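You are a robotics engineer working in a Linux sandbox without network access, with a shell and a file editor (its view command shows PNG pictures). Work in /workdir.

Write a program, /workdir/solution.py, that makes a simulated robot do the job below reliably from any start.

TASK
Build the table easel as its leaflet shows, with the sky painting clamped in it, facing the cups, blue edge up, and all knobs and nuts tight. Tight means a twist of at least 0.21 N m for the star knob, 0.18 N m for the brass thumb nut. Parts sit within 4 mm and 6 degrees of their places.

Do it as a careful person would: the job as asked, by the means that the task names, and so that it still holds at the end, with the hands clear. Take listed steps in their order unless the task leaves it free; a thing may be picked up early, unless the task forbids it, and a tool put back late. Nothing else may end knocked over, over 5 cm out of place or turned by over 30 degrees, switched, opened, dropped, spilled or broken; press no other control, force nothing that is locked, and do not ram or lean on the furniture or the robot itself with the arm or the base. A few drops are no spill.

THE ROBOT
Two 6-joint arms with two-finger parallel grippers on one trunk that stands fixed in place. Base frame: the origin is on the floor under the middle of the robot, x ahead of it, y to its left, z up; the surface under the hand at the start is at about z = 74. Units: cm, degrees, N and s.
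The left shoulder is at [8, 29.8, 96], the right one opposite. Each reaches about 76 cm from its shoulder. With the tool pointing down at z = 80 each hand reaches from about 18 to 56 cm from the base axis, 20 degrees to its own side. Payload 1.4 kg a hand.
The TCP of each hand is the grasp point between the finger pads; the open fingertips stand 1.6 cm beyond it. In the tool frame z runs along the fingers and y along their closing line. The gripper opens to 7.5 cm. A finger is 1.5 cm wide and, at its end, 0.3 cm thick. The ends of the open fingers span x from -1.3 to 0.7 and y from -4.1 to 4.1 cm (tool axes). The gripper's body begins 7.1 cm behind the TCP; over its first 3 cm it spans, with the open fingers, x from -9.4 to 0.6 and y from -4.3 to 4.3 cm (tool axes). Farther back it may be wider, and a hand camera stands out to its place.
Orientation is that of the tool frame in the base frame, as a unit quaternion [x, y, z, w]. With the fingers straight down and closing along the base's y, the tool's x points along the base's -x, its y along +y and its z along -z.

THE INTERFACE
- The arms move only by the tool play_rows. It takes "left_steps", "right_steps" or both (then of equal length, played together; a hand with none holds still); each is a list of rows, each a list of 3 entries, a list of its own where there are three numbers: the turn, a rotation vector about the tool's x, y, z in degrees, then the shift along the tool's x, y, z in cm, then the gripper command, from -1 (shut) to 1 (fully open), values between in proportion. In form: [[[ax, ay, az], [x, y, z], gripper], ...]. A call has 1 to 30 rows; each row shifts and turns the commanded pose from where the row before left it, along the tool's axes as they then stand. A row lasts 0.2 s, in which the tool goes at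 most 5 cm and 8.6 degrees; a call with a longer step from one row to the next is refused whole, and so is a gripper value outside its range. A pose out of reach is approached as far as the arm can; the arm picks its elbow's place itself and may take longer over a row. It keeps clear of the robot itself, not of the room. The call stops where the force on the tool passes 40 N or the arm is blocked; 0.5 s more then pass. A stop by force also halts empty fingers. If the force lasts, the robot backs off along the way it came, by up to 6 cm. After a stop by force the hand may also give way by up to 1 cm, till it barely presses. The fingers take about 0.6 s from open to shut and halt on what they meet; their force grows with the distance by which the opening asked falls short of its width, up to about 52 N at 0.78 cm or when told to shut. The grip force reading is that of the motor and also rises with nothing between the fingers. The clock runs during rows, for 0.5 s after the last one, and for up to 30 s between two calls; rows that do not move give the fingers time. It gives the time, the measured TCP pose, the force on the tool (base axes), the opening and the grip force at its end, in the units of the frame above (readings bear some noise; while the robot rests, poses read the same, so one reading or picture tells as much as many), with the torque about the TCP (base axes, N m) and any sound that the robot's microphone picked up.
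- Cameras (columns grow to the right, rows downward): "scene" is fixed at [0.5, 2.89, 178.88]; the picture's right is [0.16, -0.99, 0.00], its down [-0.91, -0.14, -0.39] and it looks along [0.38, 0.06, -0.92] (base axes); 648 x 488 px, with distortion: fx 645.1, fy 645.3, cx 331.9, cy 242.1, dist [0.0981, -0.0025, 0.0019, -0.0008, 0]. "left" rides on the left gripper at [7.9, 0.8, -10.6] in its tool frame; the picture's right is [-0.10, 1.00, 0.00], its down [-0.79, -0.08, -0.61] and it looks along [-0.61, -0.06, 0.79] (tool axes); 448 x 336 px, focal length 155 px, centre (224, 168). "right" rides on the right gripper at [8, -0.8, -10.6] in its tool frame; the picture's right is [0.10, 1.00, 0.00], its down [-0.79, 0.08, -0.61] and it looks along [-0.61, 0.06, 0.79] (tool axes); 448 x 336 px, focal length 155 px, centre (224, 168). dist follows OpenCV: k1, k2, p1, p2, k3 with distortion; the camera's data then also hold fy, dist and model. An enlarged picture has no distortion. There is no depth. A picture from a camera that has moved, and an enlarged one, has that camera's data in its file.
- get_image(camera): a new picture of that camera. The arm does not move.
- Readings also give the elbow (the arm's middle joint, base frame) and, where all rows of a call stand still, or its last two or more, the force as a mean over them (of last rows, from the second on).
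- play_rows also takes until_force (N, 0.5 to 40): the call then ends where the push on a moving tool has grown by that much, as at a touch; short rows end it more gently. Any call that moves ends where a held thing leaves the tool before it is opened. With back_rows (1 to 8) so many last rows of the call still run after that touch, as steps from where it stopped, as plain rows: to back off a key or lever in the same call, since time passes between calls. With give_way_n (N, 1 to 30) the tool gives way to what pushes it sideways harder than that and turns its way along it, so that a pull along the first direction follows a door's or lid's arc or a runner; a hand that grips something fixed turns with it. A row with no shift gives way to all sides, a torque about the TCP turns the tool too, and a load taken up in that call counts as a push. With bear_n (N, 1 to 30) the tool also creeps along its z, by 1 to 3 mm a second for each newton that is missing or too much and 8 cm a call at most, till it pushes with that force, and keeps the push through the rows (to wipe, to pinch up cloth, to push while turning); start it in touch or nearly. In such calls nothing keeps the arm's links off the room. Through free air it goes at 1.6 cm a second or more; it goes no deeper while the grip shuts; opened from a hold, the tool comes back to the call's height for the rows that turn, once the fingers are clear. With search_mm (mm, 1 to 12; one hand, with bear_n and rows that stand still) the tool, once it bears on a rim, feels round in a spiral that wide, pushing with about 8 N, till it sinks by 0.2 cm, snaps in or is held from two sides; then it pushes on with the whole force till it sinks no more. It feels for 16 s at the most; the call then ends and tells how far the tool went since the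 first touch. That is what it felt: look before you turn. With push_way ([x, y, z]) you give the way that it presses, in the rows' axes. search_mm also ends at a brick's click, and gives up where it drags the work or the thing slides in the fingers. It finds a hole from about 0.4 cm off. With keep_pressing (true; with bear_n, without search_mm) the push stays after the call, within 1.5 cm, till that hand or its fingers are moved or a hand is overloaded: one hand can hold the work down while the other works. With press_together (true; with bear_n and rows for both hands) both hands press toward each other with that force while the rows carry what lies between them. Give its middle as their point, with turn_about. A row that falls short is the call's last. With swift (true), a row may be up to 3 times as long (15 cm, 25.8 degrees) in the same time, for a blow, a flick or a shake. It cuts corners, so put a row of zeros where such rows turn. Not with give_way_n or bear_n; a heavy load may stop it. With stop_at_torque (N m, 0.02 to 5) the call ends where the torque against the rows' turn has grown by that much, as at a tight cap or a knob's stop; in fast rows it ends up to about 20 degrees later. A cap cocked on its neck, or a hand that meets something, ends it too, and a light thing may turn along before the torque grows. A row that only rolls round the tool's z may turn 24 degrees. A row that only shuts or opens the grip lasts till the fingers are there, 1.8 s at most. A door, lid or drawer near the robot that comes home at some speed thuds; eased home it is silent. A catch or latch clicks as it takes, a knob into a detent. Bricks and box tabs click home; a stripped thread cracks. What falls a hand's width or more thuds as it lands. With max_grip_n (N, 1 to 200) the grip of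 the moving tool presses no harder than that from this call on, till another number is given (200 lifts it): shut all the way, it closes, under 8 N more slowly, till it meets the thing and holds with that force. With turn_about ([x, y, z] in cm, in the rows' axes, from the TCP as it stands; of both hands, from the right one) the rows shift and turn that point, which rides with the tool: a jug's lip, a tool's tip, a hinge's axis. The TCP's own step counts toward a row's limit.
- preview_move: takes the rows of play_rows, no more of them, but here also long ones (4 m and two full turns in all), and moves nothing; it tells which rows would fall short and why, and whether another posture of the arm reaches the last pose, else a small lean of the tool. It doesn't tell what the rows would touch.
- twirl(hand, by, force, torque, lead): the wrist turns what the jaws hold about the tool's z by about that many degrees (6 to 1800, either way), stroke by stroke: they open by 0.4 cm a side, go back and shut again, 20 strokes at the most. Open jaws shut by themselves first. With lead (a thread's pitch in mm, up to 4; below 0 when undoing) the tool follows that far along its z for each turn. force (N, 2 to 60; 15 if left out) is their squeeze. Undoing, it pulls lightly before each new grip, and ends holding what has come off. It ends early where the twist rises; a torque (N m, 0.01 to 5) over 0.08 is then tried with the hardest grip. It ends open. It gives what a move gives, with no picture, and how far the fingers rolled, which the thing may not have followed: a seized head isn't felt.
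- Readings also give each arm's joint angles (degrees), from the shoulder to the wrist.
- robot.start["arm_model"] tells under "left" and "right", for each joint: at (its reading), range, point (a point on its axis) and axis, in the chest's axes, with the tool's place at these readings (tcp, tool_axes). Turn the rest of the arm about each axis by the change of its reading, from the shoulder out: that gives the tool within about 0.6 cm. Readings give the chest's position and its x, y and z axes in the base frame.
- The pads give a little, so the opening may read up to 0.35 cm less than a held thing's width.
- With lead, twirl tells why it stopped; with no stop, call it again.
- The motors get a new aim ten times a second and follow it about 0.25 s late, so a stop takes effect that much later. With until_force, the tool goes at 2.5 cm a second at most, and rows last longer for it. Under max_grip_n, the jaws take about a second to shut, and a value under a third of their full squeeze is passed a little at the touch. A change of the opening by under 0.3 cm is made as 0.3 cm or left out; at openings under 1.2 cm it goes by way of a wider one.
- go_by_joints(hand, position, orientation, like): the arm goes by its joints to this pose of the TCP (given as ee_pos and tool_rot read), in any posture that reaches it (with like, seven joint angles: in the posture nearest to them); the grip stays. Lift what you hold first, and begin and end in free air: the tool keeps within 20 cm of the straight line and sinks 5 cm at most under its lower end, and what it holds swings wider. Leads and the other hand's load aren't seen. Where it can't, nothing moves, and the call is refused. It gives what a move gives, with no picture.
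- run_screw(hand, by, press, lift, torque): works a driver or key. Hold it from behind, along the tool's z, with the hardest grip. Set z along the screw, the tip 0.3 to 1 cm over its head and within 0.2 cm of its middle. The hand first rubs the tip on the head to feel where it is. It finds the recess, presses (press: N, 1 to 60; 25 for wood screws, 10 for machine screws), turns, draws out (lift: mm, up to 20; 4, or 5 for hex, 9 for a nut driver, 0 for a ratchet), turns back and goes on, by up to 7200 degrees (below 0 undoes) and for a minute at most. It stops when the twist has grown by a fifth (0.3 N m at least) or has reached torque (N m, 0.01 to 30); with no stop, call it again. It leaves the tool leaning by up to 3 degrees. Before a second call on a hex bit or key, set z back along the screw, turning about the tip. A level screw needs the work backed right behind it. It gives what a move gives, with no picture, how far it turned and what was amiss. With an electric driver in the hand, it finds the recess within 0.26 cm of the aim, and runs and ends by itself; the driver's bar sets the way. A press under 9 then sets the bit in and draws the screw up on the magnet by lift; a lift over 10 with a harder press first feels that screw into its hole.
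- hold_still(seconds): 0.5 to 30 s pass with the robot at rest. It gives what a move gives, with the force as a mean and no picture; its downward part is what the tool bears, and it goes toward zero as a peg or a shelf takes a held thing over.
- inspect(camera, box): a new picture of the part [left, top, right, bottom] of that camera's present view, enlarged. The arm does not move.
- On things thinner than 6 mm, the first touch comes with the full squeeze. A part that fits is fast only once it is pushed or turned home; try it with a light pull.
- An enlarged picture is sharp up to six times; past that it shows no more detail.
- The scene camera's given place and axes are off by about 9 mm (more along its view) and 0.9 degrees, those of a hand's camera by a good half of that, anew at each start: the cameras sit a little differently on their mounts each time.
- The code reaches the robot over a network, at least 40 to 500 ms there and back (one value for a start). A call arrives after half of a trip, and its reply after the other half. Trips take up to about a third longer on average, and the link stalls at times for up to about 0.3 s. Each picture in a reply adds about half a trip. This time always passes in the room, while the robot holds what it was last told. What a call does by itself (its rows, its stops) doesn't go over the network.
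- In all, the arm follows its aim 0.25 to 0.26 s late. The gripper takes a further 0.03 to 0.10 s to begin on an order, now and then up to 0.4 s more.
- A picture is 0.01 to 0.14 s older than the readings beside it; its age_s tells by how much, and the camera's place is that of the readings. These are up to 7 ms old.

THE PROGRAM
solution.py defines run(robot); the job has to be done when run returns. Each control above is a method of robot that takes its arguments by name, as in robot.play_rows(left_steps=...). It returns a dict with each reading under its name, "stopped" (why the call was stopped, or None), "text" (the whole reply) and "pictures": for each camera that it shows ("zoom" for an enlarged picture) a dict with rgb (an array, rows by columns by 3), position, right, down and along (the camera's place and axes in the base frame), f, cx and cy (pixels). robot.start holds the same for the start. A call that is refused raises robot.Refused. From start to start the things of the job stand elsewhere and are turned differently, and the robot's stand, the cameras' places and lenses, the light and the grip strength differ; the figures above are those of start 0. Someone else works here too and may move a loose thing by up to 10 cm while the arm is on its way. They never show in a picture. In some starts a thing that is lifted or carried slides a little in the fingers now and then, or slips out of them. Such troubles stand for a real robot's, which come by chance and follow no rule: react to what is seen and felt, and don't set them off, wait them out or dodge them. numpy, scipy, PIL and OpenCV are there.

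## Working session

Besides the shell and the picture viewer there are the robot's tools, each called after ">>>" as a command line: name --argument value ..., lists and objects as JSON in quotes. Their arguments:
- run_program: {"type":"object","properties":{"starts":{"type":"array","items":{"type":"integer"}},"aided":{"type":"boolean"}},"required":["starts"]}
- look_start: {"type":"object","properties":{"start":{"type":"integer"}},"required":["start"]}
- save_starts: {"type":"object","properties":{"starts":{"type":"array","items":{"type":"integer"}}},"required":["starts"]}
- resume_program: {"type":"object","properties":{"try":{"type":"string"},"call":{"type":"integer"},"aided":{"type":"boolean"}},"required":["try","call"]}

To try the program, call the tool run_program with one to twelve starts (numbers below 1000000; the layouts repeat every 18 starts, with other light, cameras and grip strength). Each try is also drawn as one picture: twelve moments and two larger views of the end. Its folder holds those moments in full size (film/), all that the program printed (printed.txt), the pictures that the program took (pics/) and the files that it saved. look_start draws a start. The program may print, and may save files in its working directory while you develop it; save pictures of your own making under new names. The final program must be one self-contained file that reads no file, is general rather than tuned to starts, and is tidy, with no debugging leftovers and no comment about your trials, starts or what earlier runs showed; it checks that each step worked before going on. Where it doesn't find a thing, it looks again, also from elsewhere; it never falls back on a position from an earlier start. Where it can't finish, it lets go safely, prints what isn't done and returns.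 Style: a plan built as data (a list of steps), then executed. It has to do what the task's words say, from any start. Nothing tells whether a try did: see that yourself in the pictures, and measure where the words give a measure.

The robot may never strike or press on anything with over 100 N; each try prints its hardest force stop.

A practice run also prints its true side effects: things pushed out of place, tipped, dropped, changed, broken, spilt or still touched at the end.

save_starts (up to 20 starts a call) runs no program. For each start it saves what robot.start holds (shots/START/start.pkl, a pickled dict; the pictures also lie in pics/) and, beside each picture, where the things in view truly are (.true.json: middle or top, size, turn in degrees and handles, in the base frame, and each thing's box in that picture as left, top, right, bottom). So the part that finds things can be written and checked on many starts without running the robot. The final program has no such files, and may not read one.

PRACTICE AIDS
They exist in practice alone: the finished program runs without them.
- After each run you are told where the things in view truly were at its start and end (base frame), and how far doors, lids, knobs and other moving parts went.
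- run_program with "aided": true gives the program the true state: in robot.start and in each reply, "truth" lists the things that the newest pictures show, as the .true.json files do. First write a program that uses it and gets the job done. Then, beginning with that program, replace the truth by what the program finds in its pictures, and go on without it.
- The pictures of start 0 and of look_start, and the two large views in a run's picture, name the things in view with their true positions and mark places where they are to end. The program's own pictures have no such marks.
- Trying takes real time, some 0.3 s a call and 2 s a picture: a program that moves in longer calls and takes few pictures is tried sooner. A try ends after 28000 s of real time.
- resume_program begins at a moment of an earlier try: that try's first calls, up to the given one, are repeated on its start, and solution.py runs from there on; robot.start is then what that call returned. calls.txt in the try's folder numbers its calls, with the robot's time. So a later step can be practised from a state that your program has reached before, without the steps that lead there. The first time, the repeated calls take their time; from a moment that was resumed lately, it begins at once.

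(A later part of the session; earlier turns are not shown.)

```bash
cd /workdir && cat src/l_build.py
```

```text
# ---------------------------------------------------------------- putting the easel together

# A seat: the part's pose in the base's axes, the way out, how far out the part first meets its mate, how far it is
# pushed at the first try, how far out it stays till it is screwed down, and the uprights that it hangs on.
Seat = collections.namedtuple("Seat", "kind pose way depth bite rest posts")
FOOT = BOARD + BEAM - SOCKET
PEG_Z = FOOT + CROSS_HOLE
LEDGE_Z = PEG_Z + 0.7
CANVAS_Z = LEDGE_Z + LEDGE
CLAMP_Z = CANVAS_Z + 12.3
RAIL_Z = FOOT + POST_TOP
TIP_Z = FOOT + POST_TIP
SEATS = {"foot beam": Seat("beam", shift(0, STUD_Y, BOARD), Z, STUD_TOP - BOARD, 0.8, 0, ()),
         "ledge": Seat("ledge", shift(0, STUD_Y - LEDGE_Y, LEDGE_Z), Z, TIP_Z - LEDGE_Z, 3.6, 0, (-1, 1)),
         "painting": Seat("painting", shift(0, STUD_Y - 1.85, CANVAS_Z), Z, 1.8, 0.8, 0, (-1, 1)),
         "top clamp": Seat("clamp", shift(0, STUD_Y - CLAMP_Y, CLAMP_Z), Z, TIP_Z - CLAMP_Z, 4.0, 0, (-1, 1)),
         "head rail": Seat("rail", shift(0, STUD_Y, RAIL_Z), Z, TIP_Z - RAIL_Z, 0.8, 0, (-1, 1))}
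for hand, sign in (("left", -1), ("right", 1)):
    SEATS |= {hand + " knob": Seat("knob", shift(sign * STUD_X, STUD_Y, BOARD + BEAM), Z, STUD_TOP - BOARD - BEAM, 0.95, 0.75, ()),
              hand + " upright": Seat("upright", shift(sign * POST_X, STUD_Y, FOOT), Z, SOCKET, 0.8, 0, ()),
              hand + " peg": Seat("peg", shift(sign * POST_X, STUD_Y + PEG_SHANK - 0.9, PEG_Z) @ turn(X, 90), -Y, PEG_SHANK, 0.8, 0, (sign,)),
              hand + " nut": Seat("nut", shift(sign * POST_X, STUD_Y, RAIL_Z + 1.2), Z, TIP_Z - RAIL_Z - 1.08, 0.72, 0.6, (sign,)),
              hand + " cup": Seat("cup", shift(sign * WELL_X, WELL_Y, BOARD - WELL_DEPTH), Z, WELL_DEPTH, 0.8, 0, ())}
POSTS = {-1: "left upright", 1: "right upright"}
# Where to try for the way in, toward the shoulder and sideways.
TRIALS = np.array([(0, 0), (0.1, 0), (0, 0), (0.03, 0.1), (0.03, -0.1), (-0.1, 0), (0.14, 0.1), (0.14, -0.1), (0.2, 0),
                   (-0.08, 0.12), (-0.08, -0.12), (0, 0.2), (0, -0.2), (-0.2, 0)])
MOUTH = {"knob": 3.0, "nut": 2.5, "peg": 2.5, "upright": 3.0, "cup": 3.5}
WIGGLES = {"peg": (0.25, 0.15, 0), "upright": (0.05, 0.05, 1.5)}
SINKS = {"upright": 2.0}
SHORT = {"upright": 0.18, "nut": 0.2}
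STANDOFF = collections.defaultdict(lambda: np.zeros(3), painting=-2.5 * Y)
WATCHED = ("upright", "peg", "cup")
PRESS = {"ledge": [(x, -2.3, 3.97) for x in (0, -3, 3)], "clamp": [(0, CLAMP_Y, 2.3)], "cup": [apply(T, (2.1, 0, 3.4)) for T in ROUND[::2]]}
HOPELESS = 80.0
TWIST = {"knob": 0.27, "nut": 0.25}
SWAYING = ("upright", "peg", "ledge", "painting", "clamp", "rail", "nut")


def along(seat, far):
    """How far a part may be off along its way into the seat."""
    return far * np.r_[0, 0, 0, seat.way][:, None]


def way_in(seat, base):
    """The offsets through which a part comes to its seat."""
    outs = np.outer(np.linspace(seat.depth + 1.2, seat.rest, 3 + int(seat.depth / 5)), seat.way)
    outs[0] += STANDOFF[seat.kind]
    return np.array([shift(*(base[:3, :3] @ out)) for out in outs])


class Builder(Carrier):
    """Sets the parts into their seats."""

    def __init__(self, robot):
        super().__init__(robot)
        self.seated = {}

    def site(self, seat, out=0.0):
        """Where the seat's part belongs when it is this far out of its seat, going by how its bearers truly stand."""
        T = shift(*(seat.way * out)) @ seat.pose
        if seat.kind == "upright":
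            return self.base.T @ shift(*(self.seated["foot beam"].local - SEATS["foot beam"].pose)[:2, 3]) @ T
        height = min(T[2, 3] - FOOT, POST_TIP)
        posts = [(k, self.seated[POSTS[k]]) for k in seat.posts if POSTS[k] in self.seated]
        if posts:
            off = np.array([apply(post.local, (0, 0, height)) - (k * POST_X, STUD_Y, FOOT + height) for k, post in posts])
            yaw = math.degrees((off[1, 1] - off[0, 1]) / (2 * POST_X)) if len(off) == 2 else wrap(heading(posts[0][1].local), 180)
            T = shift(*off.mean(0)) @ turn(Z, yaw, (np.mean(seat.posts) * POST_X, STUD_Y, 0)) @ T
        return self.base.T @ T

    def out_of(self, seat, part):
        return float((inv(self.base.T)[:3, :3] @ (part.T - self.site(seat))[:3, 3]) @ seat.way)

    def puts(self, seat, obstacles):
        return options(self.arms, seat.kind, self.site(seat), way_in(seat, self.base.T), obstacles)

    def fallen(self, part):
        if part not in self.seated.values():
            return super().fallen(part)
        part.attach(self.base)
        raise Trouble("the fingers slid off the %s" % part.kind)

    def look(self, *where, **how):
        views = super().look(*where, **how)
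        for name in POSTS.values():
            if name in self.seated:
                self.seek(views, self.seated[name], play((1.5, 1.5, 0)), least=0.65)
        return views

    def jolt(self, size=1.0):
        """The easel may have slid, and its uprights swayed with all that they bear, under a touch."""
        self.doubt.widen(self.base, size * LYING * (1.5, 0.4, 0.4))
        sway, size = {}, min(size, 1)
        for thing in self.seated.values():
            if thing.kind in SWAYING:
                height, post = thing.local[2, 3] - FOOT, thing.kind == "upright"
                sway[thing] = size * math.radians(0.7) * np.array([(1, 0), (0, post), (0, 0), (0, height), (-height, 0), (0, 0)])
                own = play((0.5, 0.5, 0.3)) * (0.3 if "top clamp" in self.seated else 1) if post else play((0.6, 0.3, 0.2), 0.03)
                self.doubt.widen(thing, size * own)
        self.doubt.widen_together(sway)

    # -- making room

    def fitting(self, seats):
        """For each seat, the tool poses of each grasp (in the base's axes) with which the hand has room on the easel."""
        ghosts, fits = self.ghosts(self.base, np.eye(4)), []
        for seat in seats:
            handling, fit = HANDLING[seat.kind], {}
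            for held in handling.grasps:
                points, pad = self.arms[0].outline(held.opening)
                runs = way_in(seat, np.eye(4)) @ seat.pose @ handling.turns[:, None] @ held.pose
                fit[held] = runs[[clearance(np.vstack([apply(T, points) for T in run]), ghosts, np.tile(pad, len(run)), -0.6) > 0
                                  for run in runs]][:, [0, -1]]
            fits.append({held: runs for held, runs in fit.items() if len(runs)})
            ghosts.append(ghost(seat.kind, seat.pose))
        return fits

    def plan_place(self, seats, stuck):
        """The pick and put that stand the easel best for the work that is left, and the puts of the loose parts in the way there."""
        parts = {kind: iter(self.loose(kind)) for kind in HANDLING}
        parts = [next(parts[seat.kind]) for seat in seats]
        picks = [self.picks(part, parts + self.fixtures) for part in parts]
        here, holds = self.base.T, self.picks(self.base, self.fixed_things())
        shut_in = [part for part in parts if not self.picks(part, self.fixed_things())]
        spots = np.array([on_table(x, y, yaw) for x in range(32, 45, 2) for y in range(-8, 27, 2) for yaw in range(-130, -49, 10)])
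        spots = np.r_[[here], spots[self.free_spots(self.base, spots, self.fixtures, 1.5)]]
        crowd = np.array([~self.free_spots(self.base, spots, [part], 1.5) for part in parts]).T & (np.arange(len(spots)) > 0)[:, None]
        moves = 5 + crowd @ [RELAY[part.kind] + 30 * (not found) for part, found in zip(parts, picks)]
        totals = moves + 2 * np.min([np.full(len(spots), np.inf)] + [ease(*key, "base", spots, LIFT)[:, 0] for key in holds], 0)
        totals[0] = moves[0] = 0
        awkward = 1.5 * np.maximum(0, spots[:, 0, 3] - 41) + 10 * np.maximum(0, -spots[:, 0, 0] - 0.2)
        totals, moves = totals + awkward, moves + awkward

        def fetching(seat, key, found, ghosts=()):
            free = key in found and (not ghosts or found[key].room(ghosts) > 0.5)
            handed_over = seat.kind in ("ledge", "upright") and not any(arm is key[0] for arm, _ in found)
            return key[1].cost + min(found[key].cost if free else math.inf, RELAY[seat.kind] + 20 * handed_over)

        for seat, found, fit in zip(seats, picks, self.fitting(seats)):
            totals += np.min([np.full(len(spots), HOPELESS)] + [fetching(seat, (arm, held), found) + strain(arm, spots[:, None, None] @ runs).min(1)
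                                                                for arm in self.arms for held, runs in fit.items()], 0)
        best = (math.inf, (None, None), {})
        for _ in range(25):
            k = totals.argmin()
            if totals[k] > best[0] - 3:
                break
            ghosts, wishes = self.ghosts(self.base, spots[k]), {}
            cut_off = [bool(k and found) and all(option.room(ghosts) < 0.5 for option in found.values()) for found in picks]
            blockers = list(itertools.compress(parts, crowd[k] | cut_off))
            others = [part for part in parts if part not in blockers]
            cost, *move = best_pair(holds, options(self.arms, "base", spots[k], LIFT, others + self.fixtures)) if k else (0, None, None)
            cost += moves[k] + sum(20 * (part in shut_in) + HOPELESS * (part in stuck) for part in blockers)
            for seat, part, found in zip(seats, parts, picks):
                if cost < best[0]:
                    others = [other for other in others if other is not part]
                    puts = options(self.arms, seat.kind, spots[k] @ seat.pose, way_in(seat, spots[k]), others + ghosts + self.fixtures)
                    cost += min([HOPELESS] + [put.cost + fetching(seat, key, found, ghosts) for key, put in puts.items()])
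                    ghosts.append(ghost(seat.kind, spots[k] @ seat.pose))
                    wishes[part] = puts
            note("place", fmt(spots[k]), round(totals[k], 1), round(cost, 1), [part.kind for part in blockers])
            if cost < best[0] and all(part in shut_in or self.plan_stow(part, move, spots[k], ghosts=ghosts[:-len(seats)])[0]
                                      for part in blockers):
                best = (cost, move, {part: wishes[part] for part in blockers})
            totals[np.r_[k == 0, np.abs(spots[1:] - spots[k])[:, :2].max(1) @ (10, 0, 0, 1) < 3]] = np.inf
        return best[1:]

    def gather(self):
        """Bring the parts that lie under the stand or too far off to where a hand can take them."""
        self.empty_hands()
        for part in self.parts:
            for _ in range(8):
                farther = Body(part.kind, part.shape, shift(0.7 * (part.T[0, 3] > MIDWAY and not is_small(part))) @ part.T)
                if part.parent or self.picks(farther, self.fixtures) or not self.free_up(part):
                    break

    def face_easel(self, names):
        """Stand the easel where the hands can get at these seats."""
        self.empty_hands()
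        stuck = []
        for last in (False, False, False, True):
            move, blockers = self.plan_place([SEATS[name] for name in names], stuck)
            shut_in = [part for part in blockers if part not in stuck and not self.picks(part, self.fixed_things())]
            if last or not shut_in:
                break
            if not self.free_up(shut_in[0], True):
                stuck.append(shut_in[0])
        for part, puts in blockers.items():
            pick, put = self.plan_stow(part, move, move[1].pose, puts, self.ghosts(self.base, move[1].pose))
            if pick:
                self.shift_part(part, pick, put)
            elif not self.free_spots(self.base, move[1].pose[None], [part], 0.5)[0]:
                raise Trouble("the %s can't be moved out of the easel's way" % part.kind)
        if move[0]:
            self.shift_part(self.base, *move)

    def lay_ready(self, names):
        """Lay out afresh those parts that could not go straight from where they lie into these seats."""
        self.empty_hands()
        parts, ghosts, used, spared = {kind: iter(self.loose(kind)) for kind in HANDLING}, [], [], []
        for seat in (SEATS[name] for name in names):
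            part = next(parts[seat.kind])
            for _ in range(3):
                now, then = self.fixed_things(), self.fixed_things(used + [part]) + ghosts
                puts, later = self.puts(seat, then), self.picks(part, then)
                direct = best_pair(later, puts)[0]
                if direct < RELAY[seat.kind]:
                    break
                cost, pick, put = self.plan_relay(part, puts, now, then, spared)
                if not (pick or later):
                    cost, pick, put = self.plan_relay(part, any_hold(self.arms, seat.kind), now, then, spared, margin=MARGINS[1])
                note("relay", seat.kind, round(direct, 1), round(cost, 1))
                if cost + RELAY[seat.kind] - 2 < direct:
                    self.shift_part(part, pick, put)
                if pick or later or not self.free_up(part):
                    break
            spared += [option for option in best_pair(self.picks(part, then), puts)[1:] if option]
            ghosts.append(ghost(seat.kind, self.site(seat)))
            used.append(part)

    def fetch(self, seat):
        """Take hold of a part in a way that will serve at the seat; returns the hold that it is to have there."""
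        self.empty_hands(seat.kind)
        for _ in range(8):
            parts = [arm.load for arm in self.arms if arm.load] or self.loose(seat.kind)
            now, puts = self.fixed_things(), {part: self.puts(seat, self.fixed_things([part])) for part in parts}
            cost, pick, put, part = min((best_pair(self.picks(part, now), puts[part]) + (part,) for part in parts), key=lambda item: item[0])
            if pick and cost > RELAY[seat.kind] + 5:
                better, *move = self.plan_relay(part, puts[part], now, now)
                if better + RELAY[seat.kind] < cost:
                    self.shift_part(part, *move)
                    continue
            if pick:
                note("choose", seat.kind, round(cost, 1), pick.arm.side, which(pick.grasp))
                self.pick(part, pick)
                return put
            if not any(self.bring_on(part, seat, puts[part]) for part in sorted(parts, key=lambda part: not self.picks(part, now))):
                break
        raise Trouble("no hand can bring the %s to its seat" % seat.kind)

    def bring_on(self, part, seat, puts):
        """Do something for a part that can't go straight from where it is to the seat; tells whether it did."""
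        now = self.fixed_things()
        picks = self.picks(part, now)
        idle = {arm for arm, _ in puts} - {arm for arm, _ in picks}
        for wish, margin in itertools.product((puts, any_hold(idle, part.kind)), MARGINS):
            _, pick, put = self.plan_relay(part, wish, now, now, margin=margin)
            if pick:
                self.shift_part(part, pick, put)
                return True
        return (puts and not picks and self.free_up(part)
                or self.make_way(part, lambda others: best_pair(self.picks(part, others), self.puts(seat, others))[1:], None))

    # -- fitting

    def insert(self, arm, seat, spin):
        """Bring the held part to its seat, find the way in and push it on till it may be let go."""
        part, wiggle = arm.load, WIGGLES.get(seat.kind)

        def goal(out):
            return self.site(seat, out) @ shift(*trial) @ spin @ turn(Y, tilt)

        def look(jolt=0.0):
            self.jolt(jolt)
            self.doubt.widen(part, jolt * play((0, 6 if seat.kind == "cup" else 1, 0), 0.02))
            mouth = box_corners(*both(MOUTH.get(seat.kind, 4.0), self.site(seat, seat.depth)[:3, 3]))
            near = seat.kind in MOUTH and self.other(arm).watching
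            self.look(arm, mouth if seat.kind in MOUTH else None, self.base, afar=mouth if near else np.r_[mouth, reach_of(part, 1.5)])
            note("seen", round(self.out_of(seat, part), 2), fmt(inv(goal(0)) @ part.T), fmt(self.base.T))
            return self.out_of(seat, part)

        def enter():
            self.close_in(arm, lambda: goal(seat.depth + 0.35) @ inv(part.local), look, 0.1)
            self.feed(arm, goal, seat.depth + 0.35, inside, *((26, wiggle) if wiggle else (10 + int(3 * seat.bite),)))
            note("entry", trial, inside, self.out_of(seat, part), fmt(inv(goal(0)) @ part.T))
            deep = look(1.0) < max(inside, seat.rest) + (0.45 if wiggle else 0.3)
            return deep and np.linalg.norm((inv(self.site(seat)) @ part.T)[:2, 3]) < (0.55 if is_small(part) else 0.8)

        def back_out(far):
            far = max(0, seat.depth + far - self.out_of(seat, part))
            self.glide(arm, shift(*(self.base.T[:3, :3] @ seat.way * far)) @ arm.tool.T, 0.6)

        trial, tilt, inside = TRIALS[0], 0.0, seat.depth - seat.bite
        # The wrist is soft: what it sets on a rim slides away from the shoulder, so some parts are aimed a little short.
        x, y = unit(apply(inv(self.site(seat)), shoulder(arm.side))[:2])
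        trials = (TRIALS + (SHORT.get(seat.kind, 0), 0)) @ [(x, y), (-y, x)]
        self.park(self.other(arm))
        self.travel(arm, shift(*(self.base.T[:3, :3] @ STANDOFF[seat.kind])) @ goal(seat.depth + 1.2) @ inv(part.local))
        if seat.kind in WATCHED:
            self.watch(arm, self.site(seat, seat.depth)[:3, 3])
        look(0.3)
        try:
            if gap_between(part.T, goal(seat.depth + 1.2))[0] > 0.6:
                self.close_in(arm, lambda: goal(seat.depth + 1.2) @ inv(part.local), look, 0.3, 1)
            for trial in trials:
                if enter():
                    break
                back_out(0.6)
                if not self.other(arm).watching:
                    self.watch(arm, self.site(seat, seat.depth)[:3, 3])
            else:
                raise Trouble("the %s does not go in" % part.kind)
        except Trouble:
            if arm.load:
                back_out(1.5)
            raise
        trial, out, stalls = TRIALS[0], self.out_of(seat, part), 0
        seen, last = out, SINKS.get(seat.kind, seat.rest)
        while out > last + 0.2 and stalls < {"peg": 8, "ledge": 5}.get(seat.kind, 3):
            stop = out - 1.3 if out > last + 1.6 else last - 0.2
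            self.feed(arm, goal, out, stop, *((24, np.multiply(0.7, wiggle)) if wiggle else (8,)))
            note("down", round(stop, 2), fmt(inv(goal(0)) @ part.T))
            stalled = self.out_of(seat, part) > max(stop, last) + 0.45
            out, stalls = stop, stalls + (stalled or stop < last)
            if stalled and seat.kind == "ledge":
                # Pushed at one end, it binds on the uprights like a drawer; that end has to lag behind.
                tilt = -0.11 * arm.grasp.pose[0, 3]
                self.feed(arm, goal, stop, self.out_of(seat, part) + 0.7, 8)
            if stalled or stop < last or stop < seen - 5 or seat.kind == "peg":
                out = seen = look(0.5)
                if stop < last and out < last + {"peg": 0.2, "clamp": 0.95, "upright": 0.5}.get(seat.kind, 0.35):
                    break

    def mount(self, name):
        """Fetch a part and leave it in the named seat."""
        seat = SEATS[name]
        if name not in self.seated:
            put = self.fetch(seat)
            arm, part = put.arm, put.arm.load
            spin = min(HANDLING[seat.kind].turns, key=lambda T: gap_between(self.site(seat) @ T, put.pose)[1])
            try:
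                self.insert(arm, seat, spin)
            except Lost as lost:
                if lost.body is not part or np.linalg.norm((part.T - self.site(seat))[:2, 3]) > 1:
                    raise
                # It has slipped right over its seat, so it may have dropped home.
                arm.load = part
                part.place(self.site(seat, seat.rest))
            if seat.kind == "upright":
                self.release(arm, self.base, self.site(seat) @ spin, play(1, 0.03))
            else:
                tilts = (4, 4, 0) if seat.kind == "cup" else (1.2, 0.5, 0.5)
                out = self.out_of(seat, part)
                out = seat.rest if out > 1.5 and seat.kind in ("ledge", "clamp") else out
                self.release(arm, self.base, self.site(seat, out) @ spin, play(tilts, (0.08, 0.08, 0.2)))
            self.jolt(0.5)
            self.seated[name] = part
            self.withdraw(arm)
            self.verify(arm, name)
            if seat.kind == "upright" and not self.bottomed(arm, part):
                self.poke(part, [(0, 0, POST_TIP)], Z, 0.15)
        self.snug(seat, self.seated[name])

    def verify(self, arm, name):
        """See that a part is in its seat, at need from a second side too; if it is not, it counts as loose again."""
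        part = self.seated[name]
        for again in (False, True):
            if again:
                part.place(self.site(SEATS[name], SEATS[name].rest))
                self.doubt.widen(part, play(2, 0.2))
                self.watch(arm, part.T[:3, 3])
            views = self.look(arm, close_up(part), self.base, afar=reach_of(part, 3))
            self.seek(views, part, along(SEATS[name], 0.5), True)
            note("seated", name, fmt(inv(self.site(SEATS[name])) @ part.T), self.confirmed(views, part), self.confirmed(views, part, True), truths(self, part.kind))
            if self.confirmed(views, part, not is_small(part)) > 0.45 - 0.07 * again:
                return
        del self.seated[name]
        raise Lost(self.fallen(part))

    def bottomed(self, arm, post):
        """Whether an upright's cross hole shows where it is when the foot stands on the socket's bottom."""
        hole = Body("hole", CROSS_RINGS, np.eye(4), post)
        share = self.supports([self.shoot(arm, reach_of(hole, 2))], [hole])[hole]
        note("hole", share)
        return share[0] > 0.35

    def poke(self, part, points, side, far):
        """Push a part on the easel at one of these points from the given side of the base; returns the arm that did it."""
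        normal = self.base.T[:3, :3] @ side
        touch = best_touch(self.arms, apply(part.T, points), normal, [-far * normal], self.fixed_things([part]), part)
        if touch is None:
            raise Trouble("no finger can get at the %s" % part.kind)
        self.touch(part, touch, normal, [-far * normal])
        return touch.arm

    def snug(self, seat, part):
        """See that a part which has been let go sits at the bottom of its seat, and coax it there if it doesn't."""
        points = np.array(PRESS.get(seat.kind, [(0, 0, part.shape.corners[:, 2].max())]))
        for trial in range(6):
            proud = (apply(inv(self.site(seat, seat.rest)) @ part.T, points) - points)[:, 2]
            if proud.max() < 0.27:
                return
            if seat.kind == "clamp" and trial % 3 != 2:
                arm = self.poke(self.seated["painting"], [(x, -0.9, z) for z in (9.5, 8) for x in (0, -4, 4)], -Y, 0.9 + 0.15 * trial)
            else:
                arm = self.poke(part, points[proud > 0.8 * proud.max()], seat.way, proud.max() + 0.15)
            self.doubt.widen(part, np.c_[along(seat, 0.3), play((4, 4, 0)) * (seat.kind == "cup")])
            self.jolt()
            self.seek(self.look(arm, close_up(part), self.base), part, along(seat, 0.5), True)
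            note("snug", round(self.out_of(seat, part), 2), truths(self, seat.kind))
        raise Trouble("the %s does not sit in its place" % part.kind)

    # -- screwing down

    def best_stroke(self, seat, part):
        """The arm, grasp and range of turn that serve best for turning a knob or nut on its stud."""
        best, obstacles, angles = (0, None), self.fixed_things([part]), np.arange(0, 360, 10)
        for arm, held in itertools.product(self.arms, HANDLING[part.kind].grasps):
            tools = np.array([[self.site(seat, out) @ turn(Z, angle) @ held.pose for out in (seat.rest + 2.2, 0.1)] for angle in angles])
            free = np.isfinite(strain(arm, tools))
            for k in np.flatnonzero(free):
                qs = np.array([arm.joints_for(T, 1) for T in tools[k]])
                free[k] = np.all(slack(qs) > (2, 7)) and arm.room(qs, held.opening, obstacles) > 0.1
            for first in range(len(angles)):
                n = len(list(itertools.takewhile(bool, np.roll(free, -first))))
                span = min(10 * (n - 1), 170)
                worth = span / (1 + 0.15 * held.cost) + n / 10
                if span >= 30 and worth > best[0]:
                    middle = angles[first] + 5 * (n - 1)
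                    best = (worth, (arm, held, middle + span / 2, middle - span / 2))
        if best[1] is None:
            raise Trouble("no hand can turn the %s" % part.kind)
        return best[1]

    def swing(self, arm, seat, G, outs, angles, degrees, **options):
        """Swing the tool, which is at G in a part's axes, about the seat's stud; tells whether it was stopped."""
        steps = np.linspace(0, 1, 2 + int(abs(angles[1] - angles[0]) / 10))
        aims = [self.reading_for(arm, self.site(seat, np.interp(s, (0, 0.15, 1), outs)) @ turn(Z, np.interp(s, (0, 1), angles)) @ G)
                for s in steps]
        return self.play(arm, paced([arm.aim] + aims, 3.0, degrees), swift=degrees > 8, **options)

    def tighten(self, name):
        """Screw a knob or nut down, stroke by stroke, till the twist has stopped the hand twice running."""
        seat, part = SEATS[name], self.seated[name]
        arm, held, start, end = self.best_stroke(seat, part)
        note("stroke", arm.side, fmt(held.pose), start, end)

        def ready(up=0.0):
            return self.site(seat, self.out_of(seat, part) + up) @ turn(Z, start) @ held.pose

        self.spread(arm, held.opening)
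        self.travel(arm, ready(2.0))
        self.look(arm, reach_of(part, 2), self.base)
        self.close_in(arm, ready, lambda: self.look(arm, reach_of(part, 3), self.base, False), 0.15, 1)
        stops, turned = 0, 0.0
        for _ in range(int(3600 / (start - end)) + 6):
            out, before = self.out_of(seat, part), heading(self.base.T)
            near = out < 0.2 or turned > 1650
            self.clasp(arm, part, held)
            press, drop = (0.3 if near else 0.0), (start - end) / 3200
            stopped = self.swing(arm, seat, held.pose, (out, out - press, out - press - drop), (start, end),
                                 3.0 if stops else 5.0 if near else 13.0, stop_at_torque=TWIST[seat.kind] + 0.1 * (not near))
            reached = end + wrap(heading(inv(self.site(seat)) @ part.T) - end - 120) + 120
            turned += start - reached
            out = max(0.0, out - (start - reached) / 3200)
            self.release(arm, self.base, self.site(seat, out), play(0, (0.02, 0.02, 0.06)))
            self.jolt(0.4)
            self.swing(arm, seat, held.pose, (out, out, out), (reached, start), 18.0)
            self.look(arm, reach_of(part, 3), self.base, False)
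            dragged = wrap(before - heading(self.base.T))
            note("turned", round(turned), round(start - reached), "out %.2f" % self.out_of(seat, part), "dragged %.1f" % dragged,
                 stopped and stopped[:70], fmt(inv(ready()) @ arm.tool.T), fmt(self.base.T))
            low = self.out_of(seat, part) < 0.25
            if low and (dragged > 5 or stopped and stops and start - reached < 35):
                note("tight", name, truths(self, seat.kind))
                return self.withdraw(arm)
            stops = stops + 1 if stopped and low else 0
            if gap_between(arm.tool.T, ready())[0] > 0.15:
                self.settle(arm, ready(), close=0.15)
        self.withdraw(arm)
        raise Trouble("the %s does not get tight" % name)

    # -- ending

    def stand_clear(self):
        """Put down whatever is still held, and take the hands away."""
        self.empty_hands()
        for arm in self.arms:
            self.draw_off(arm, arm.gap)
            self.park(arm)
```

```bash
cd /workdir && cat src/k_carry.py src/z_run.py
```

```text
# ---------------------------------------------------------------- picking up, carrying and putting down

RELAY = {kind: 11.0 for kind in HANDLING} | {"peg": 15.0, "painting": 20.0}
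HOOK, MIDWAY, ARMS_LENGTH, MARGINS = 0.45, 40.0, 64.5, (2.2, 1.0)
LAYINGS = {kind: [turn(Z, yaw) @ REST[kind] for yaw in range(0, 360 // len(handling.turns), 15)] for kind, handling in HANDLING.items()}
LAYINGS["upright"] = [turn(Z, yaw) @ REST["upright"] for yaw in range(0, 360, 15)]
LAYINGS["peg"] += [turn(Z, yaw) @ STANCES["peg"][1][1] for yaw in range(0, 360, 45)]
# The painting may be taken askew: the closing fingers turn it, holder and all, into line with themselves.
SKEWS = {"painting": (0, -10, 10, -18, 18)}
FIRM = Body("table", None, np.eye(4))
APRON = Shape().box(both(14), (-10, 8), (0, 30))


def close_up(part):
    """What to enlarge when looking at a part: nothing for a big one."""
    return reach_of(part) if is_small(part) else None


def ghost(kind, T):
    """A part where it is yet to come."""
    return Body(kind, SHAPES[kind], T, FIRM)


def any_hold(arms, kind):
    return {(arm, held): Option(0.0, arm, held, None) for arm in arms for held in HANDLING[kind].grasps}


class Carrier(Scout):
    """Moves the parts about on the table."""

    def __init__(self, robot):
        super().__init__(robot)
        self.misses = collections.Counter()

    def fixed_things(self, but=()):
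        return [thing for thing in self.things if not any(body in but or body.kind == "tool" for body in thing.chain())] + self.fixtures

    def ghosts(self, part, T):
        """A part with all that it bears, as they would stand with the part at T."""
        return [ghost(thing.kind, T @ inv(part.T) @ thing.T) for thing in self.things if part in thing.chain()]

    def loose(self, kind):
        return [thing for thing in self.things if thing.kind == kind and thing.parent is None]

    def picks(self, part, obstacles):
        """The ways to take hold of a part, or the one way in which it is held."""
        for arm in self.arms:
            if arm.load is part:
                return {(arm, arm.grasp): Option(0.0, arm, arm.grasp, None)}
        obstacles = [body for body in obstacles if part not in body.chain()]
        slide = [shift(overhang(part), 0, height) for height in (4.5, 0.4) if overhang(part)]
        if slide and clearance(apply(slide[1] @ part.T, part.shape.cloud(1.0)), [body for body in obstacles if body.kind in HANDLING], floor=0) < 0.3:
            return {}
        offsets = np.array(slide + [over(part, lift[2, 3]) for lift in LIFT])
        found = [option._replace(cost=option.cost + abs(skew) / 2.5 + 2.5 * self.misses[part, key] ** 2) for skew in SKEWS.get(part.kind, (0,))
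                 for key, option in options(self.arms, part.kind, part.T, offsets, obstacles, skew).items()]
        return {(option.arm, option.grasp): option for option in sorted(found, key=lambda option: -option.cost)}

    def free_spots(self, part, poses, obstacles, margin):
        """Which of the poses keep the part on the table and leave the margin between it and the obstacles."""
        P = ((poses[:, None, :3, :3] @ part.shape.cloud(2.0)[:, :, None])[..., 0] + poses[:, None, :3, 3]).reshape(-1, 3)
        return ((distances(P, obstacles) > margin) & self.clutter.bears(P)).reshape(len(poses), -1).all(1)

    def plan_relay(self, part, puts, now, then, spared=(), stand=None, margin=MARGINS[0]):
        """The cost, pick and put of a move on the table after which the part can be taken with a grasp of puts.

        It is to be out of the way of the spared options, and of the easel where that stands or is to stand."""
        now, then = ([body for body in bodies if body is self.holder or part not in body.chain()] for bodies in (now, then))
        picks, best = self.picks(part, now), (math.inf, None, None)
        if not picks or not puts:
            return best
        spots = np.array([on_table(x, y, 0) @ T for x in range(21, 58, 3) for y in range(-39, 52, 3) for T in LAYINGS[part.kind]])
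        eases = {key: key[1].cost + ease(*key, part.kind, spots, LIFT[::2]).min(1) for key in {**picks, **puts}}
        gives, takes = (np.array([option.cost + eases[key] for key, option in found.items()]) for found in (picks, puts))
        costs = gives.min(0) + takes.min(0) + np.linalg.norm(spots[:, :3, 3] - part.T[:3, 3], axis=1) / 40
        order = np.argsort(costs)[:np.isfinite(costs).sum()]
        if len(order):
            apron = Body("room", APRON, self.base.T if stand is None else stand)
            order = order[self.free_spots(part, spots[order], list({*now, *then, apron}), margin)]
        order = (k for k in order[:600] if all(option.room(self.ghosts(part, spots[k])) > 1.5 for option in spared))
        for k in itertools.islice(order, 80):
            if costs[k] > best[0] - 1:
                break
            give, take = list(picks)[gives[:, k].argmin()], list(puts)[takes[:, k].argmin()]
            put = best_turn(*give, part.kind, spots[k], LIFT, now)
            cost = picks[give].cost + give[1].cost + put.cost + puts[take].cost + take[1].cost
            if cost < best[0]:
                best = min(best, (cost + best_turn(*take, part.kind, spots[k], LIFT, then).cost, picks[give], put), key=lambda item: item[0])
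        return best

    def clasp(self, arm, part, held):
        for gap in [held.width - 0.9] * (held in BY_SOCKET) + [0]:
            self.open(arm, gap, max_grip_n=HANDLING[part.kind].squeeze)
            if abs(arm.gap - held.width + 0.1) > 0.45:
                self.open(arm, held.opening)
                self.withdraw(arm)
                raise Trouble("the fingers did not close on the %s" % part.kind)
        self.taken_from[part] = part.T
        part.parent, part.local, arm.load, arm.grasp = arm.tool, inv(held.pose), part, held
        self.doubt.reset(part, IN_HAND)
        if self.holder.parent is part:
            self.holder.attach(None)
            self.taken_from[part] = self.holder.local = shift(*part.T[:2, 3], TABLE + HOLDER_FLOOR) @ turn(Z, heading(part.T))

    def release(self, arm, parent, T, doubt):
        part = arm.load
        self.open(arm, min(arm.grasp.opening, arm.grasp.width + 1.3))
        arm.load, part.parent = None, parent
        part.place(T)
        self.doubt.reset(part, doubt)

    def withdraw(self, arm, far=4.0):
        """Draw the open hand off along the freest line."""
        T, best = arm.tool.T, (-math.inf, None)
        for way in (Z, -T[:3, 2], unit(Z - T[:3, 2]), -unit(T[:3, 2] * (1, 1, 0))):
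            qs = np.array([arm.joints_for(shift(*(way * d)) @ T, 1) for d in np.linspace(0, far, 5)[1:]])
            if slack(qs).min() > 0:
                rooms = [arm.room([q], arm.gap, self.obstacles(arm), floor=TABLE - 1) for q in qs]
                best = max(best, (min(rooms) + 0.2 * rooms[-1], tuple(way)))
        if best[1] is None or self.glide(arm, shift(*(far * np.array(best[1]))) @ T):
            raise Trouble("the %s hand can't draw back" % arm.side)

    def draw_off(self, arm, gap):
        """Draw the hand back till its fingers could go to this gap and meet nothing."""
        for _ in range(3):
            if min(arm.room([arm.q], width, self.obstacles(arm)) for width in np.linspace(arm.gap, gap, 4)) < 0.7:
                self.withdraw(arm, 2.5)

    def spread(self, arm, gap):
        """Make an arm ready for work, with the fingers set to this gap."""
        self.draw_off(arm, gap)
        self.park(self.other(arm))
        before = arm.gap
        self.open(arm, gap)
        if abs(arm.gap - gap) > 0.5:
            self.open(arm, before)
            self.withdraw(arm)
            raise Trouble("something is in the %s fingers' way" % arm.side)

    def close_in(self, arm, goal, look, close, looks=2):
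        """Bring the tool to the pose that goal() tells, till a look confirms it."""
        for _ in range(looks):
            self.settle(arm, goal(), close=close)
            look()
            far, angle = gap_between(arm.tool.T, goal())
            note("align", fmt(inv(goal()) @ arm.tool.T))
            if far < close and angle < 6 * close:
                return
        self.settle(arm, goal(), close=close)

    def eye_up(self, arm, part):
        """Look at a part that is to be picked up; one that seems to have been moved is to be sought properly."""
        before = part.T
        views = self.look(arm, close_up(part), part, afar=box_corners(*both(7, arm.tool.T[:3, 3])) if self.other(arm).watching else None)
        if gap_between(before, part.T)[0] > 1.2 or not (is_small(part) or part in self.unmoved or self.confirmed(views, part, True) > 0.62):
            raise Lost(part)

    def dip(self, arm, part, G, above):
        """Lower the tool to G on a part, one fingertip into a socket; if that lands on the rim, try beside."""
        for aside in (0, 0.2, -0.2, 0.35, -0.35):
            T = part.T @ shift(y=aside) @ G
            if aside:
                self.settle(arm, over(part, above) @ T, close=0.18)
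            self.feed(arm, lambda height: over(part, height) @ T, above, 0, 12)
            if self.reply[arm.side + "_wrist_force"][2] < 14:
                return
            self.glide(arm, over(part, above) @ T)
        raise Trouble("the finger does not find the %s's socket" % part.kind)

    def pick(self, part, option):
        arm, held = option.arm, option.grasp
        if arm.load is part:
            return
        G = inv(part.T) @ option.pose @ held.pose
        try:
            self.spread(arm, held.opening + 1.2 * (part.kind in SKEWS))
            self.travel(arm, over(part, LIFT[0, 2, 3]) @ part.T @ G)
            if overhang(part) and (part.T @ G)[0, 3] < FRONT + 5:
                self.watch(arm, (part.T @ G)[:3, 3])
            self.eye_up(arm, part)
            above = np.clip(part.bounds()[1][2] + 0.4 - apply(part.T @ G, TIPS)[:, 2].min(), 1.4, 3.0)
            self.close_in(arm, lambda: over(part, above) @ part.T @ G, lambda: self.eye_up(arm, part), 0.18, 1 + (held in BY_SOCKET))
            if held in BY_SOCKET:
                self.dip(arm, part, G, above)
            else:
                self.settle(arm, part.T @ G, 0.6, 0.12, 0.65)
            slide = overhang(part)
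            self.clasp(arm, part, held)
        except Trouble as trouble:
            self.misses[part, (arm, held)] += not isinstance(trouble, Lost)
            raise
        if slide:
            self.glide(arm, shift(slide + 0.2, 0, 0.4) @ arm.tool.T, 0.5)
        self.glide(arm, LIFT[0] @ arm.tool.T)
        arm.travelled = True
        self.look(arm, close_up(part))
        self.park(self.other(arm))
        note("lifted", fmt(held.pose @ part.local))

    def feed(self, arm, goal, start, end, rows, wiggle=(0, 0, 0)):
        """Carry the held part, or the tool, from goal(start) to goal(end), trembling, and wiggled along its x and y and about its z."""
        steps, G = np.arange(1, rows + 1), inv(arm.load.local) if arm.load else np.eye(4)
        sizes = np.minimum(1, np.minimum(steps, rows - steps) / 3)
        asides = wiggle * sizes[:, None] * np.sin(steps[:, None] * np.pi / (3, 7, 4))
        aims = [self.reading_for(arm, goal(start + (end - start) * min(1, k / (rows - 2))) @ shift(x, y) @ turn(Z, yaw) @ G)
                for k, (x, y, yaw) in zip(steps, asides)]
        return self.play(arm, self.shaken(arm, aims, 0.8 * sizes))

    def put_down(self, arm, T):
        part = arm.load
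        self.travel(arm, LIFT[0] @ T @ inv(part.local))
        self.close_in(arm, lambda: shift(z=1.0) @ T @ inv(part.local), lambda: self.look(arm, close_up(part)), 0.25)
        self.feed(arm, lambda height: shift(z=height) @ T, 1.0, -0.15, 8)
        self.release(arm, None, T, LYING * (1.5, 0.3, 0.3))
        self.withdraw(arm)
        self.look(arm, close_up(part), part)

    def shift_part(self, part, pick, put):
        note("shift", part.kind, pick.arm.side, which(pick.grasp), fmt(put.pose))
        self.pick(part, pick)
        self.put_down(pick.arm, put.pose)

    def plan_stow(self, part, spared, stand=None, puts=None, ghosts=()):
        """The pick and put that take a part out of the way, to where it can be picked up again: for the puts, if it may be."""
        things = self.fixed_things()
        for wish, margin in itertools.product((puts, any_hold(self.arms, part.kind)), MARGINS):
            _, pick, put = self.plan_relay(part, wish, things, [*things, *ghosts], spared, stand, margin)
            if pick:
                break
        return pick, put

    def empty_hands(self, but=None):
        """Put down what is still held from a try that was broken off, unless it is of this kind."""
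        for arm in self.arms:
            if arm.load and arm.load.kind != but:
                pick, put = self.plan_stow(arm.load, [])
                if pick is None:
                    raise Trouble("there is no place to put the %s down" % arm.load.kind)
                self.put_down(arm, put.pose)

    def make_way(self, part, wish, site, base_too=False):
        """Stow, off the site, one of the fewest loose parts without which wish(obstacles) has options; tells whether it did."""
        def cheapest(but):
            return sorted(filter(None, wish(self.fixed_things(but + [part]))), key=lambda option: option.cost)[:2]

        blockers = [thing for thing in self.things if thing.parent is None and thing is not part and (base_too or thing is not self.base)]
        found = cheapest(blockers)
        if not found:
            return False
        for other in sorted(blockers, key=lambda thing: -np.linalg.norm((thing.T - part.T)[:3, 3])):
            fewer = [thing for thing in blockers if thing is not other]
            still = cheapest(fewer)
            if still:
                blockers, found = fewer, still
        for other in blockers:
            pick, put = self.plan_stow(other, found, site)
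            if pick:
                self.shift_part(other, pick, put)
                return True
        return False

    def touch(self, part, option, normal, moves):
        """Set shut fingertips on a part, and move them by the steps given."""
        arm, T = option.arm, option.pose
        note("touch", part.kind, arm.side, fmt(T), np.round(moves, 1).tolist())
        G, root = inv(part.T) @ T, part.chain()[-1]
        self.spread(arm, 0.0)
        self.travel(arm, hover(T, normal))
        self.look(arm, close_up(part), root)
        self.close_in(arm, lambda: shift(*(0.8 * normal)) @ part.T @ G, lambda: self.look(arm, close_up(part), root), 0.15, 1)
        T = part.T @ G
        for move in moves:
            self.glide(arm, shift(*move) @ T, 0.3)
        self.glide(arm, hover(arm.tool.T, normal))

    def plan_drag(self, part, others):
        """How a fingertip over its edge can draw a part out from the stand, or in from afar: the options in turn, and the move."""
        lo, hi = part.bounds()
        top, behind = np.r_[(lo + hi)[:2] / 2, hi[2] - HOOK], np.arange(0, 15, 0.1)
        firm = [body for body in others if body is not self.fixtures[0]]
        for way in (turn(Z, 180 * (top[0] > MIDWAY) + angle)[:3, 0] for angle in (0, 15, -15, 30, -30) if part.kind != "painting"):
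            for far in (3.5, 4.5, 6):
                poses = np.array([shift(*(way * far * s)) @ part.T for s in (0.6, 0.9, 1.0)])
                if self.free_spots(part, poses, firm, 0.4).all() and options(self.arms, part.kind, poses[1], LIFT, others):
                    edge = behind[part.shape.distance(apply(inv(part.T), top - behind[:, None] * way)) < 0.01].max()
                    move, points = (far + 1) * way, [top - (edge + past) * way for past in (0.8, 1.2)]
                    touch = best_touch(self.arms, points, Z, [0 * move, move], others, part, 0.1)
                    if touch:
                        return [touch, touch._replace(pose=shift(*move) @ touch.pose)], move
                    break
        return [], None

    def plan_sweep(self, part, others):
        """How the side of the held rail can sweep a small part toward a shoulder: the options in turn, and the move."""
        def remoteness(move):
            return max(ARMS_LENGTH, min(np.linalg.norm((part.T[:3, 3] + move - shoulder(arm.side))[:2]) for arm in self.arms))

        moves = sorted((turn(Z, angle)[:3, 0] * far for angle in range(80, 286, 5) for far in (5, 7, 9, 11)),
                       key=lambda move: remoteness(move) + np.linalg.norm(move) / 20)
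        for bar in self.loose("rail"):
            picks, rest = self.picks(bar, others + [part]), [body for body in others if body is not bar]
            # The map of the clutter errs on the safe side; to get a part away from it, the rail may start within its fringe.
            cramped = not self.free_spots(part, part.T[None], self.fixtures[1:], 3.4)[0]
            for start, gain in [(rest, 0.5)] + cramped * [([body for body in rest if body.kind != "clutter"], -0.5)]:
                for move, end in itertools.product([move for move in moves if remoteness(move) < remoteness(0) - gain], (-5.2, 5.2)):
                    offsets = np.array([LIFT[0], np.eye(4), shift(*(3.5 * unit(move))), shift(*(move + 0.4 * unit(move)))])
                    T = on_table(*part.T[:2, 3], math.degrees(math.atan2(move[1], move[0])) + 90)
                    T = T @ shift(end, part.shape.corners[:, 0].max() + 1.6, 0.3)
                    if (self.free_spots(part, offsets[2:] @ part.T, others, 1.5).all() and self.free_spots(bar, T[None], start, 0.4).all()
                            and self.free_spots(bar, offsets[2:] @ T, rest, 0.4).all()):
                        _, pick, put = best_pair(picks, options(self.arms, "rail", T, offsets, rest))
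                        if pick:
                            return [pick, put], offsets[-1, :3, 3]
        return [], None

    def sweep(self, part, pick, put, move):
        """Take the rail, sweep a part along with it, and lay the rail back."""
        def tool(offset):
            return shift(*offset) @ pose(put.pose[:3, :3], part.T[:3, 3] + beside) @ inv(bar.local)

        arm, bar, beside = pick.arm, self.loose("rail")[0], (put.pose - part.T)[:3, 3]
        note("sweep", part.kind, arm.side, which(pick.grasp), fmt(put.pose), move.round(1))
        self.pick(bar, pick)
        self.travel(arm, tool(3 * Z + 4 * unit(beside - (beside @ unit(move)) * unit(move))))
        self.look(arm, reach_of(part, 5), part)
        self.close_in(arm, lambda: tool(1.7 * Z), lambda: self.look(arm, reach_of(part, 5), part), 0.15)
        self.settle(arm, tool(0 * Z), close=0.15)
        self.glide(arm, tool(move), 0.4)
        self.glide(arm, tool(0.93 * move + 4.5 * Z))
        self.shoved(part, move)
        self.put_down(arm, pick.pose)

    def shoved(self, part, move):
        part.local = shift(*(move - 0.6 * unit(move))) @ part.local
        self.doubt.reset(part, LYING * (8, 1.0, 1.0))

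    def free_up(self, part, base_too=False):
        """Do something for a part that no hand can pick up: move another aside, or draw it over the table. Tells whether it did."""
        plan = self.plan_sweep if part.T[0, 3] > MIDWAY and is_small(part) else self.plan_drag
        site = on_table(*part.T[:2, 3], 90)
        steps, move = plan(part, self.fixed_things([part]))
        if not steps:
            return (self.make_way(part, lambda others: self.picks(part, others).values(), site, base_too)
                    or self.make_way(part, lambda others: plan(part, others)[0], site, base_too))
        if plan == self.plan_drag:
            self.touch(part, steps[0], Z, [0 * move, move])
            self.shoved(part, move)
        else:
            self.sweep(part, *steps, move)
        self.find_again(part)
        return True


# ---------------------------------------------------------------- the plan

UPPER_WORKS = ["right upright", "left upright", "right peg", "left peg", "ledge", "painting", "top clamp", "head rail",
               "left nut", "right nut", "left cup", "right cup"]
PLAN = [
    ("survey",),
    ("mount", "foot beam"),
    ("mount", "left knob"), ("tighten", "left knob"),
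    ("mount", "right knob"), ("tighten", "right knob"),
    ("gather",), ("face_easel", UPPER_WORKS), ("gather",), ("lay_ready", UPPER_WORKS),
    ("mount", "right upright"), ("mount", "left upright"),
    ("mount", "right peg"), ("mount", "left peg"),
    ("mount", "ledge"),
    ("mount", "painting"),
    ("mount", "top clamp"),
    ("mount", "head rail"),
    ("mount", "left nut"), ("tighten", "left nut"),
    ("mount", "right nut"), ("tighten", "right nut"),
    ("mount", "left cup"), ("mount", "right cup"),
    ("stand_clear",),
]
WORK = ("mount", "tighten")
TRIES = 8


def attempt(builder, step):
    """Carry out one step of the plan, with some new tries; returns what kept it from being done, if anything."""
    trouble = None
    for k in range(TRIES):
        try:
            if isinstance(trouble, Lost):
                builder.find_again(trouble.body)
            elif k % 3 == 2:
                builder.look_round()
            getattr(builder, step[0])(*step[1:])
            return None
        except Exception as error:
            trouble = error
            note("TROUBLE", step[0], error, "" if isinstance(error, Trouble) else "BUG " + traceback.format_exc())
    return trouble


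def run(robot):
    builder = begin(robot)
    for k, step in enumerate(PLAN):
        if not checkpoint(builder, k, step):
            continue
        trouble = attempt(builder, step)
        if trouble:
            attempt(builder, PLAN[-1])
            print("Stopped, because %s. Not done: %s." % (trouble, "; ".join(" ".join(step) for step in PLAN[k:] if step[0] in WORK)))
            return
    print("The easel is built.")
```

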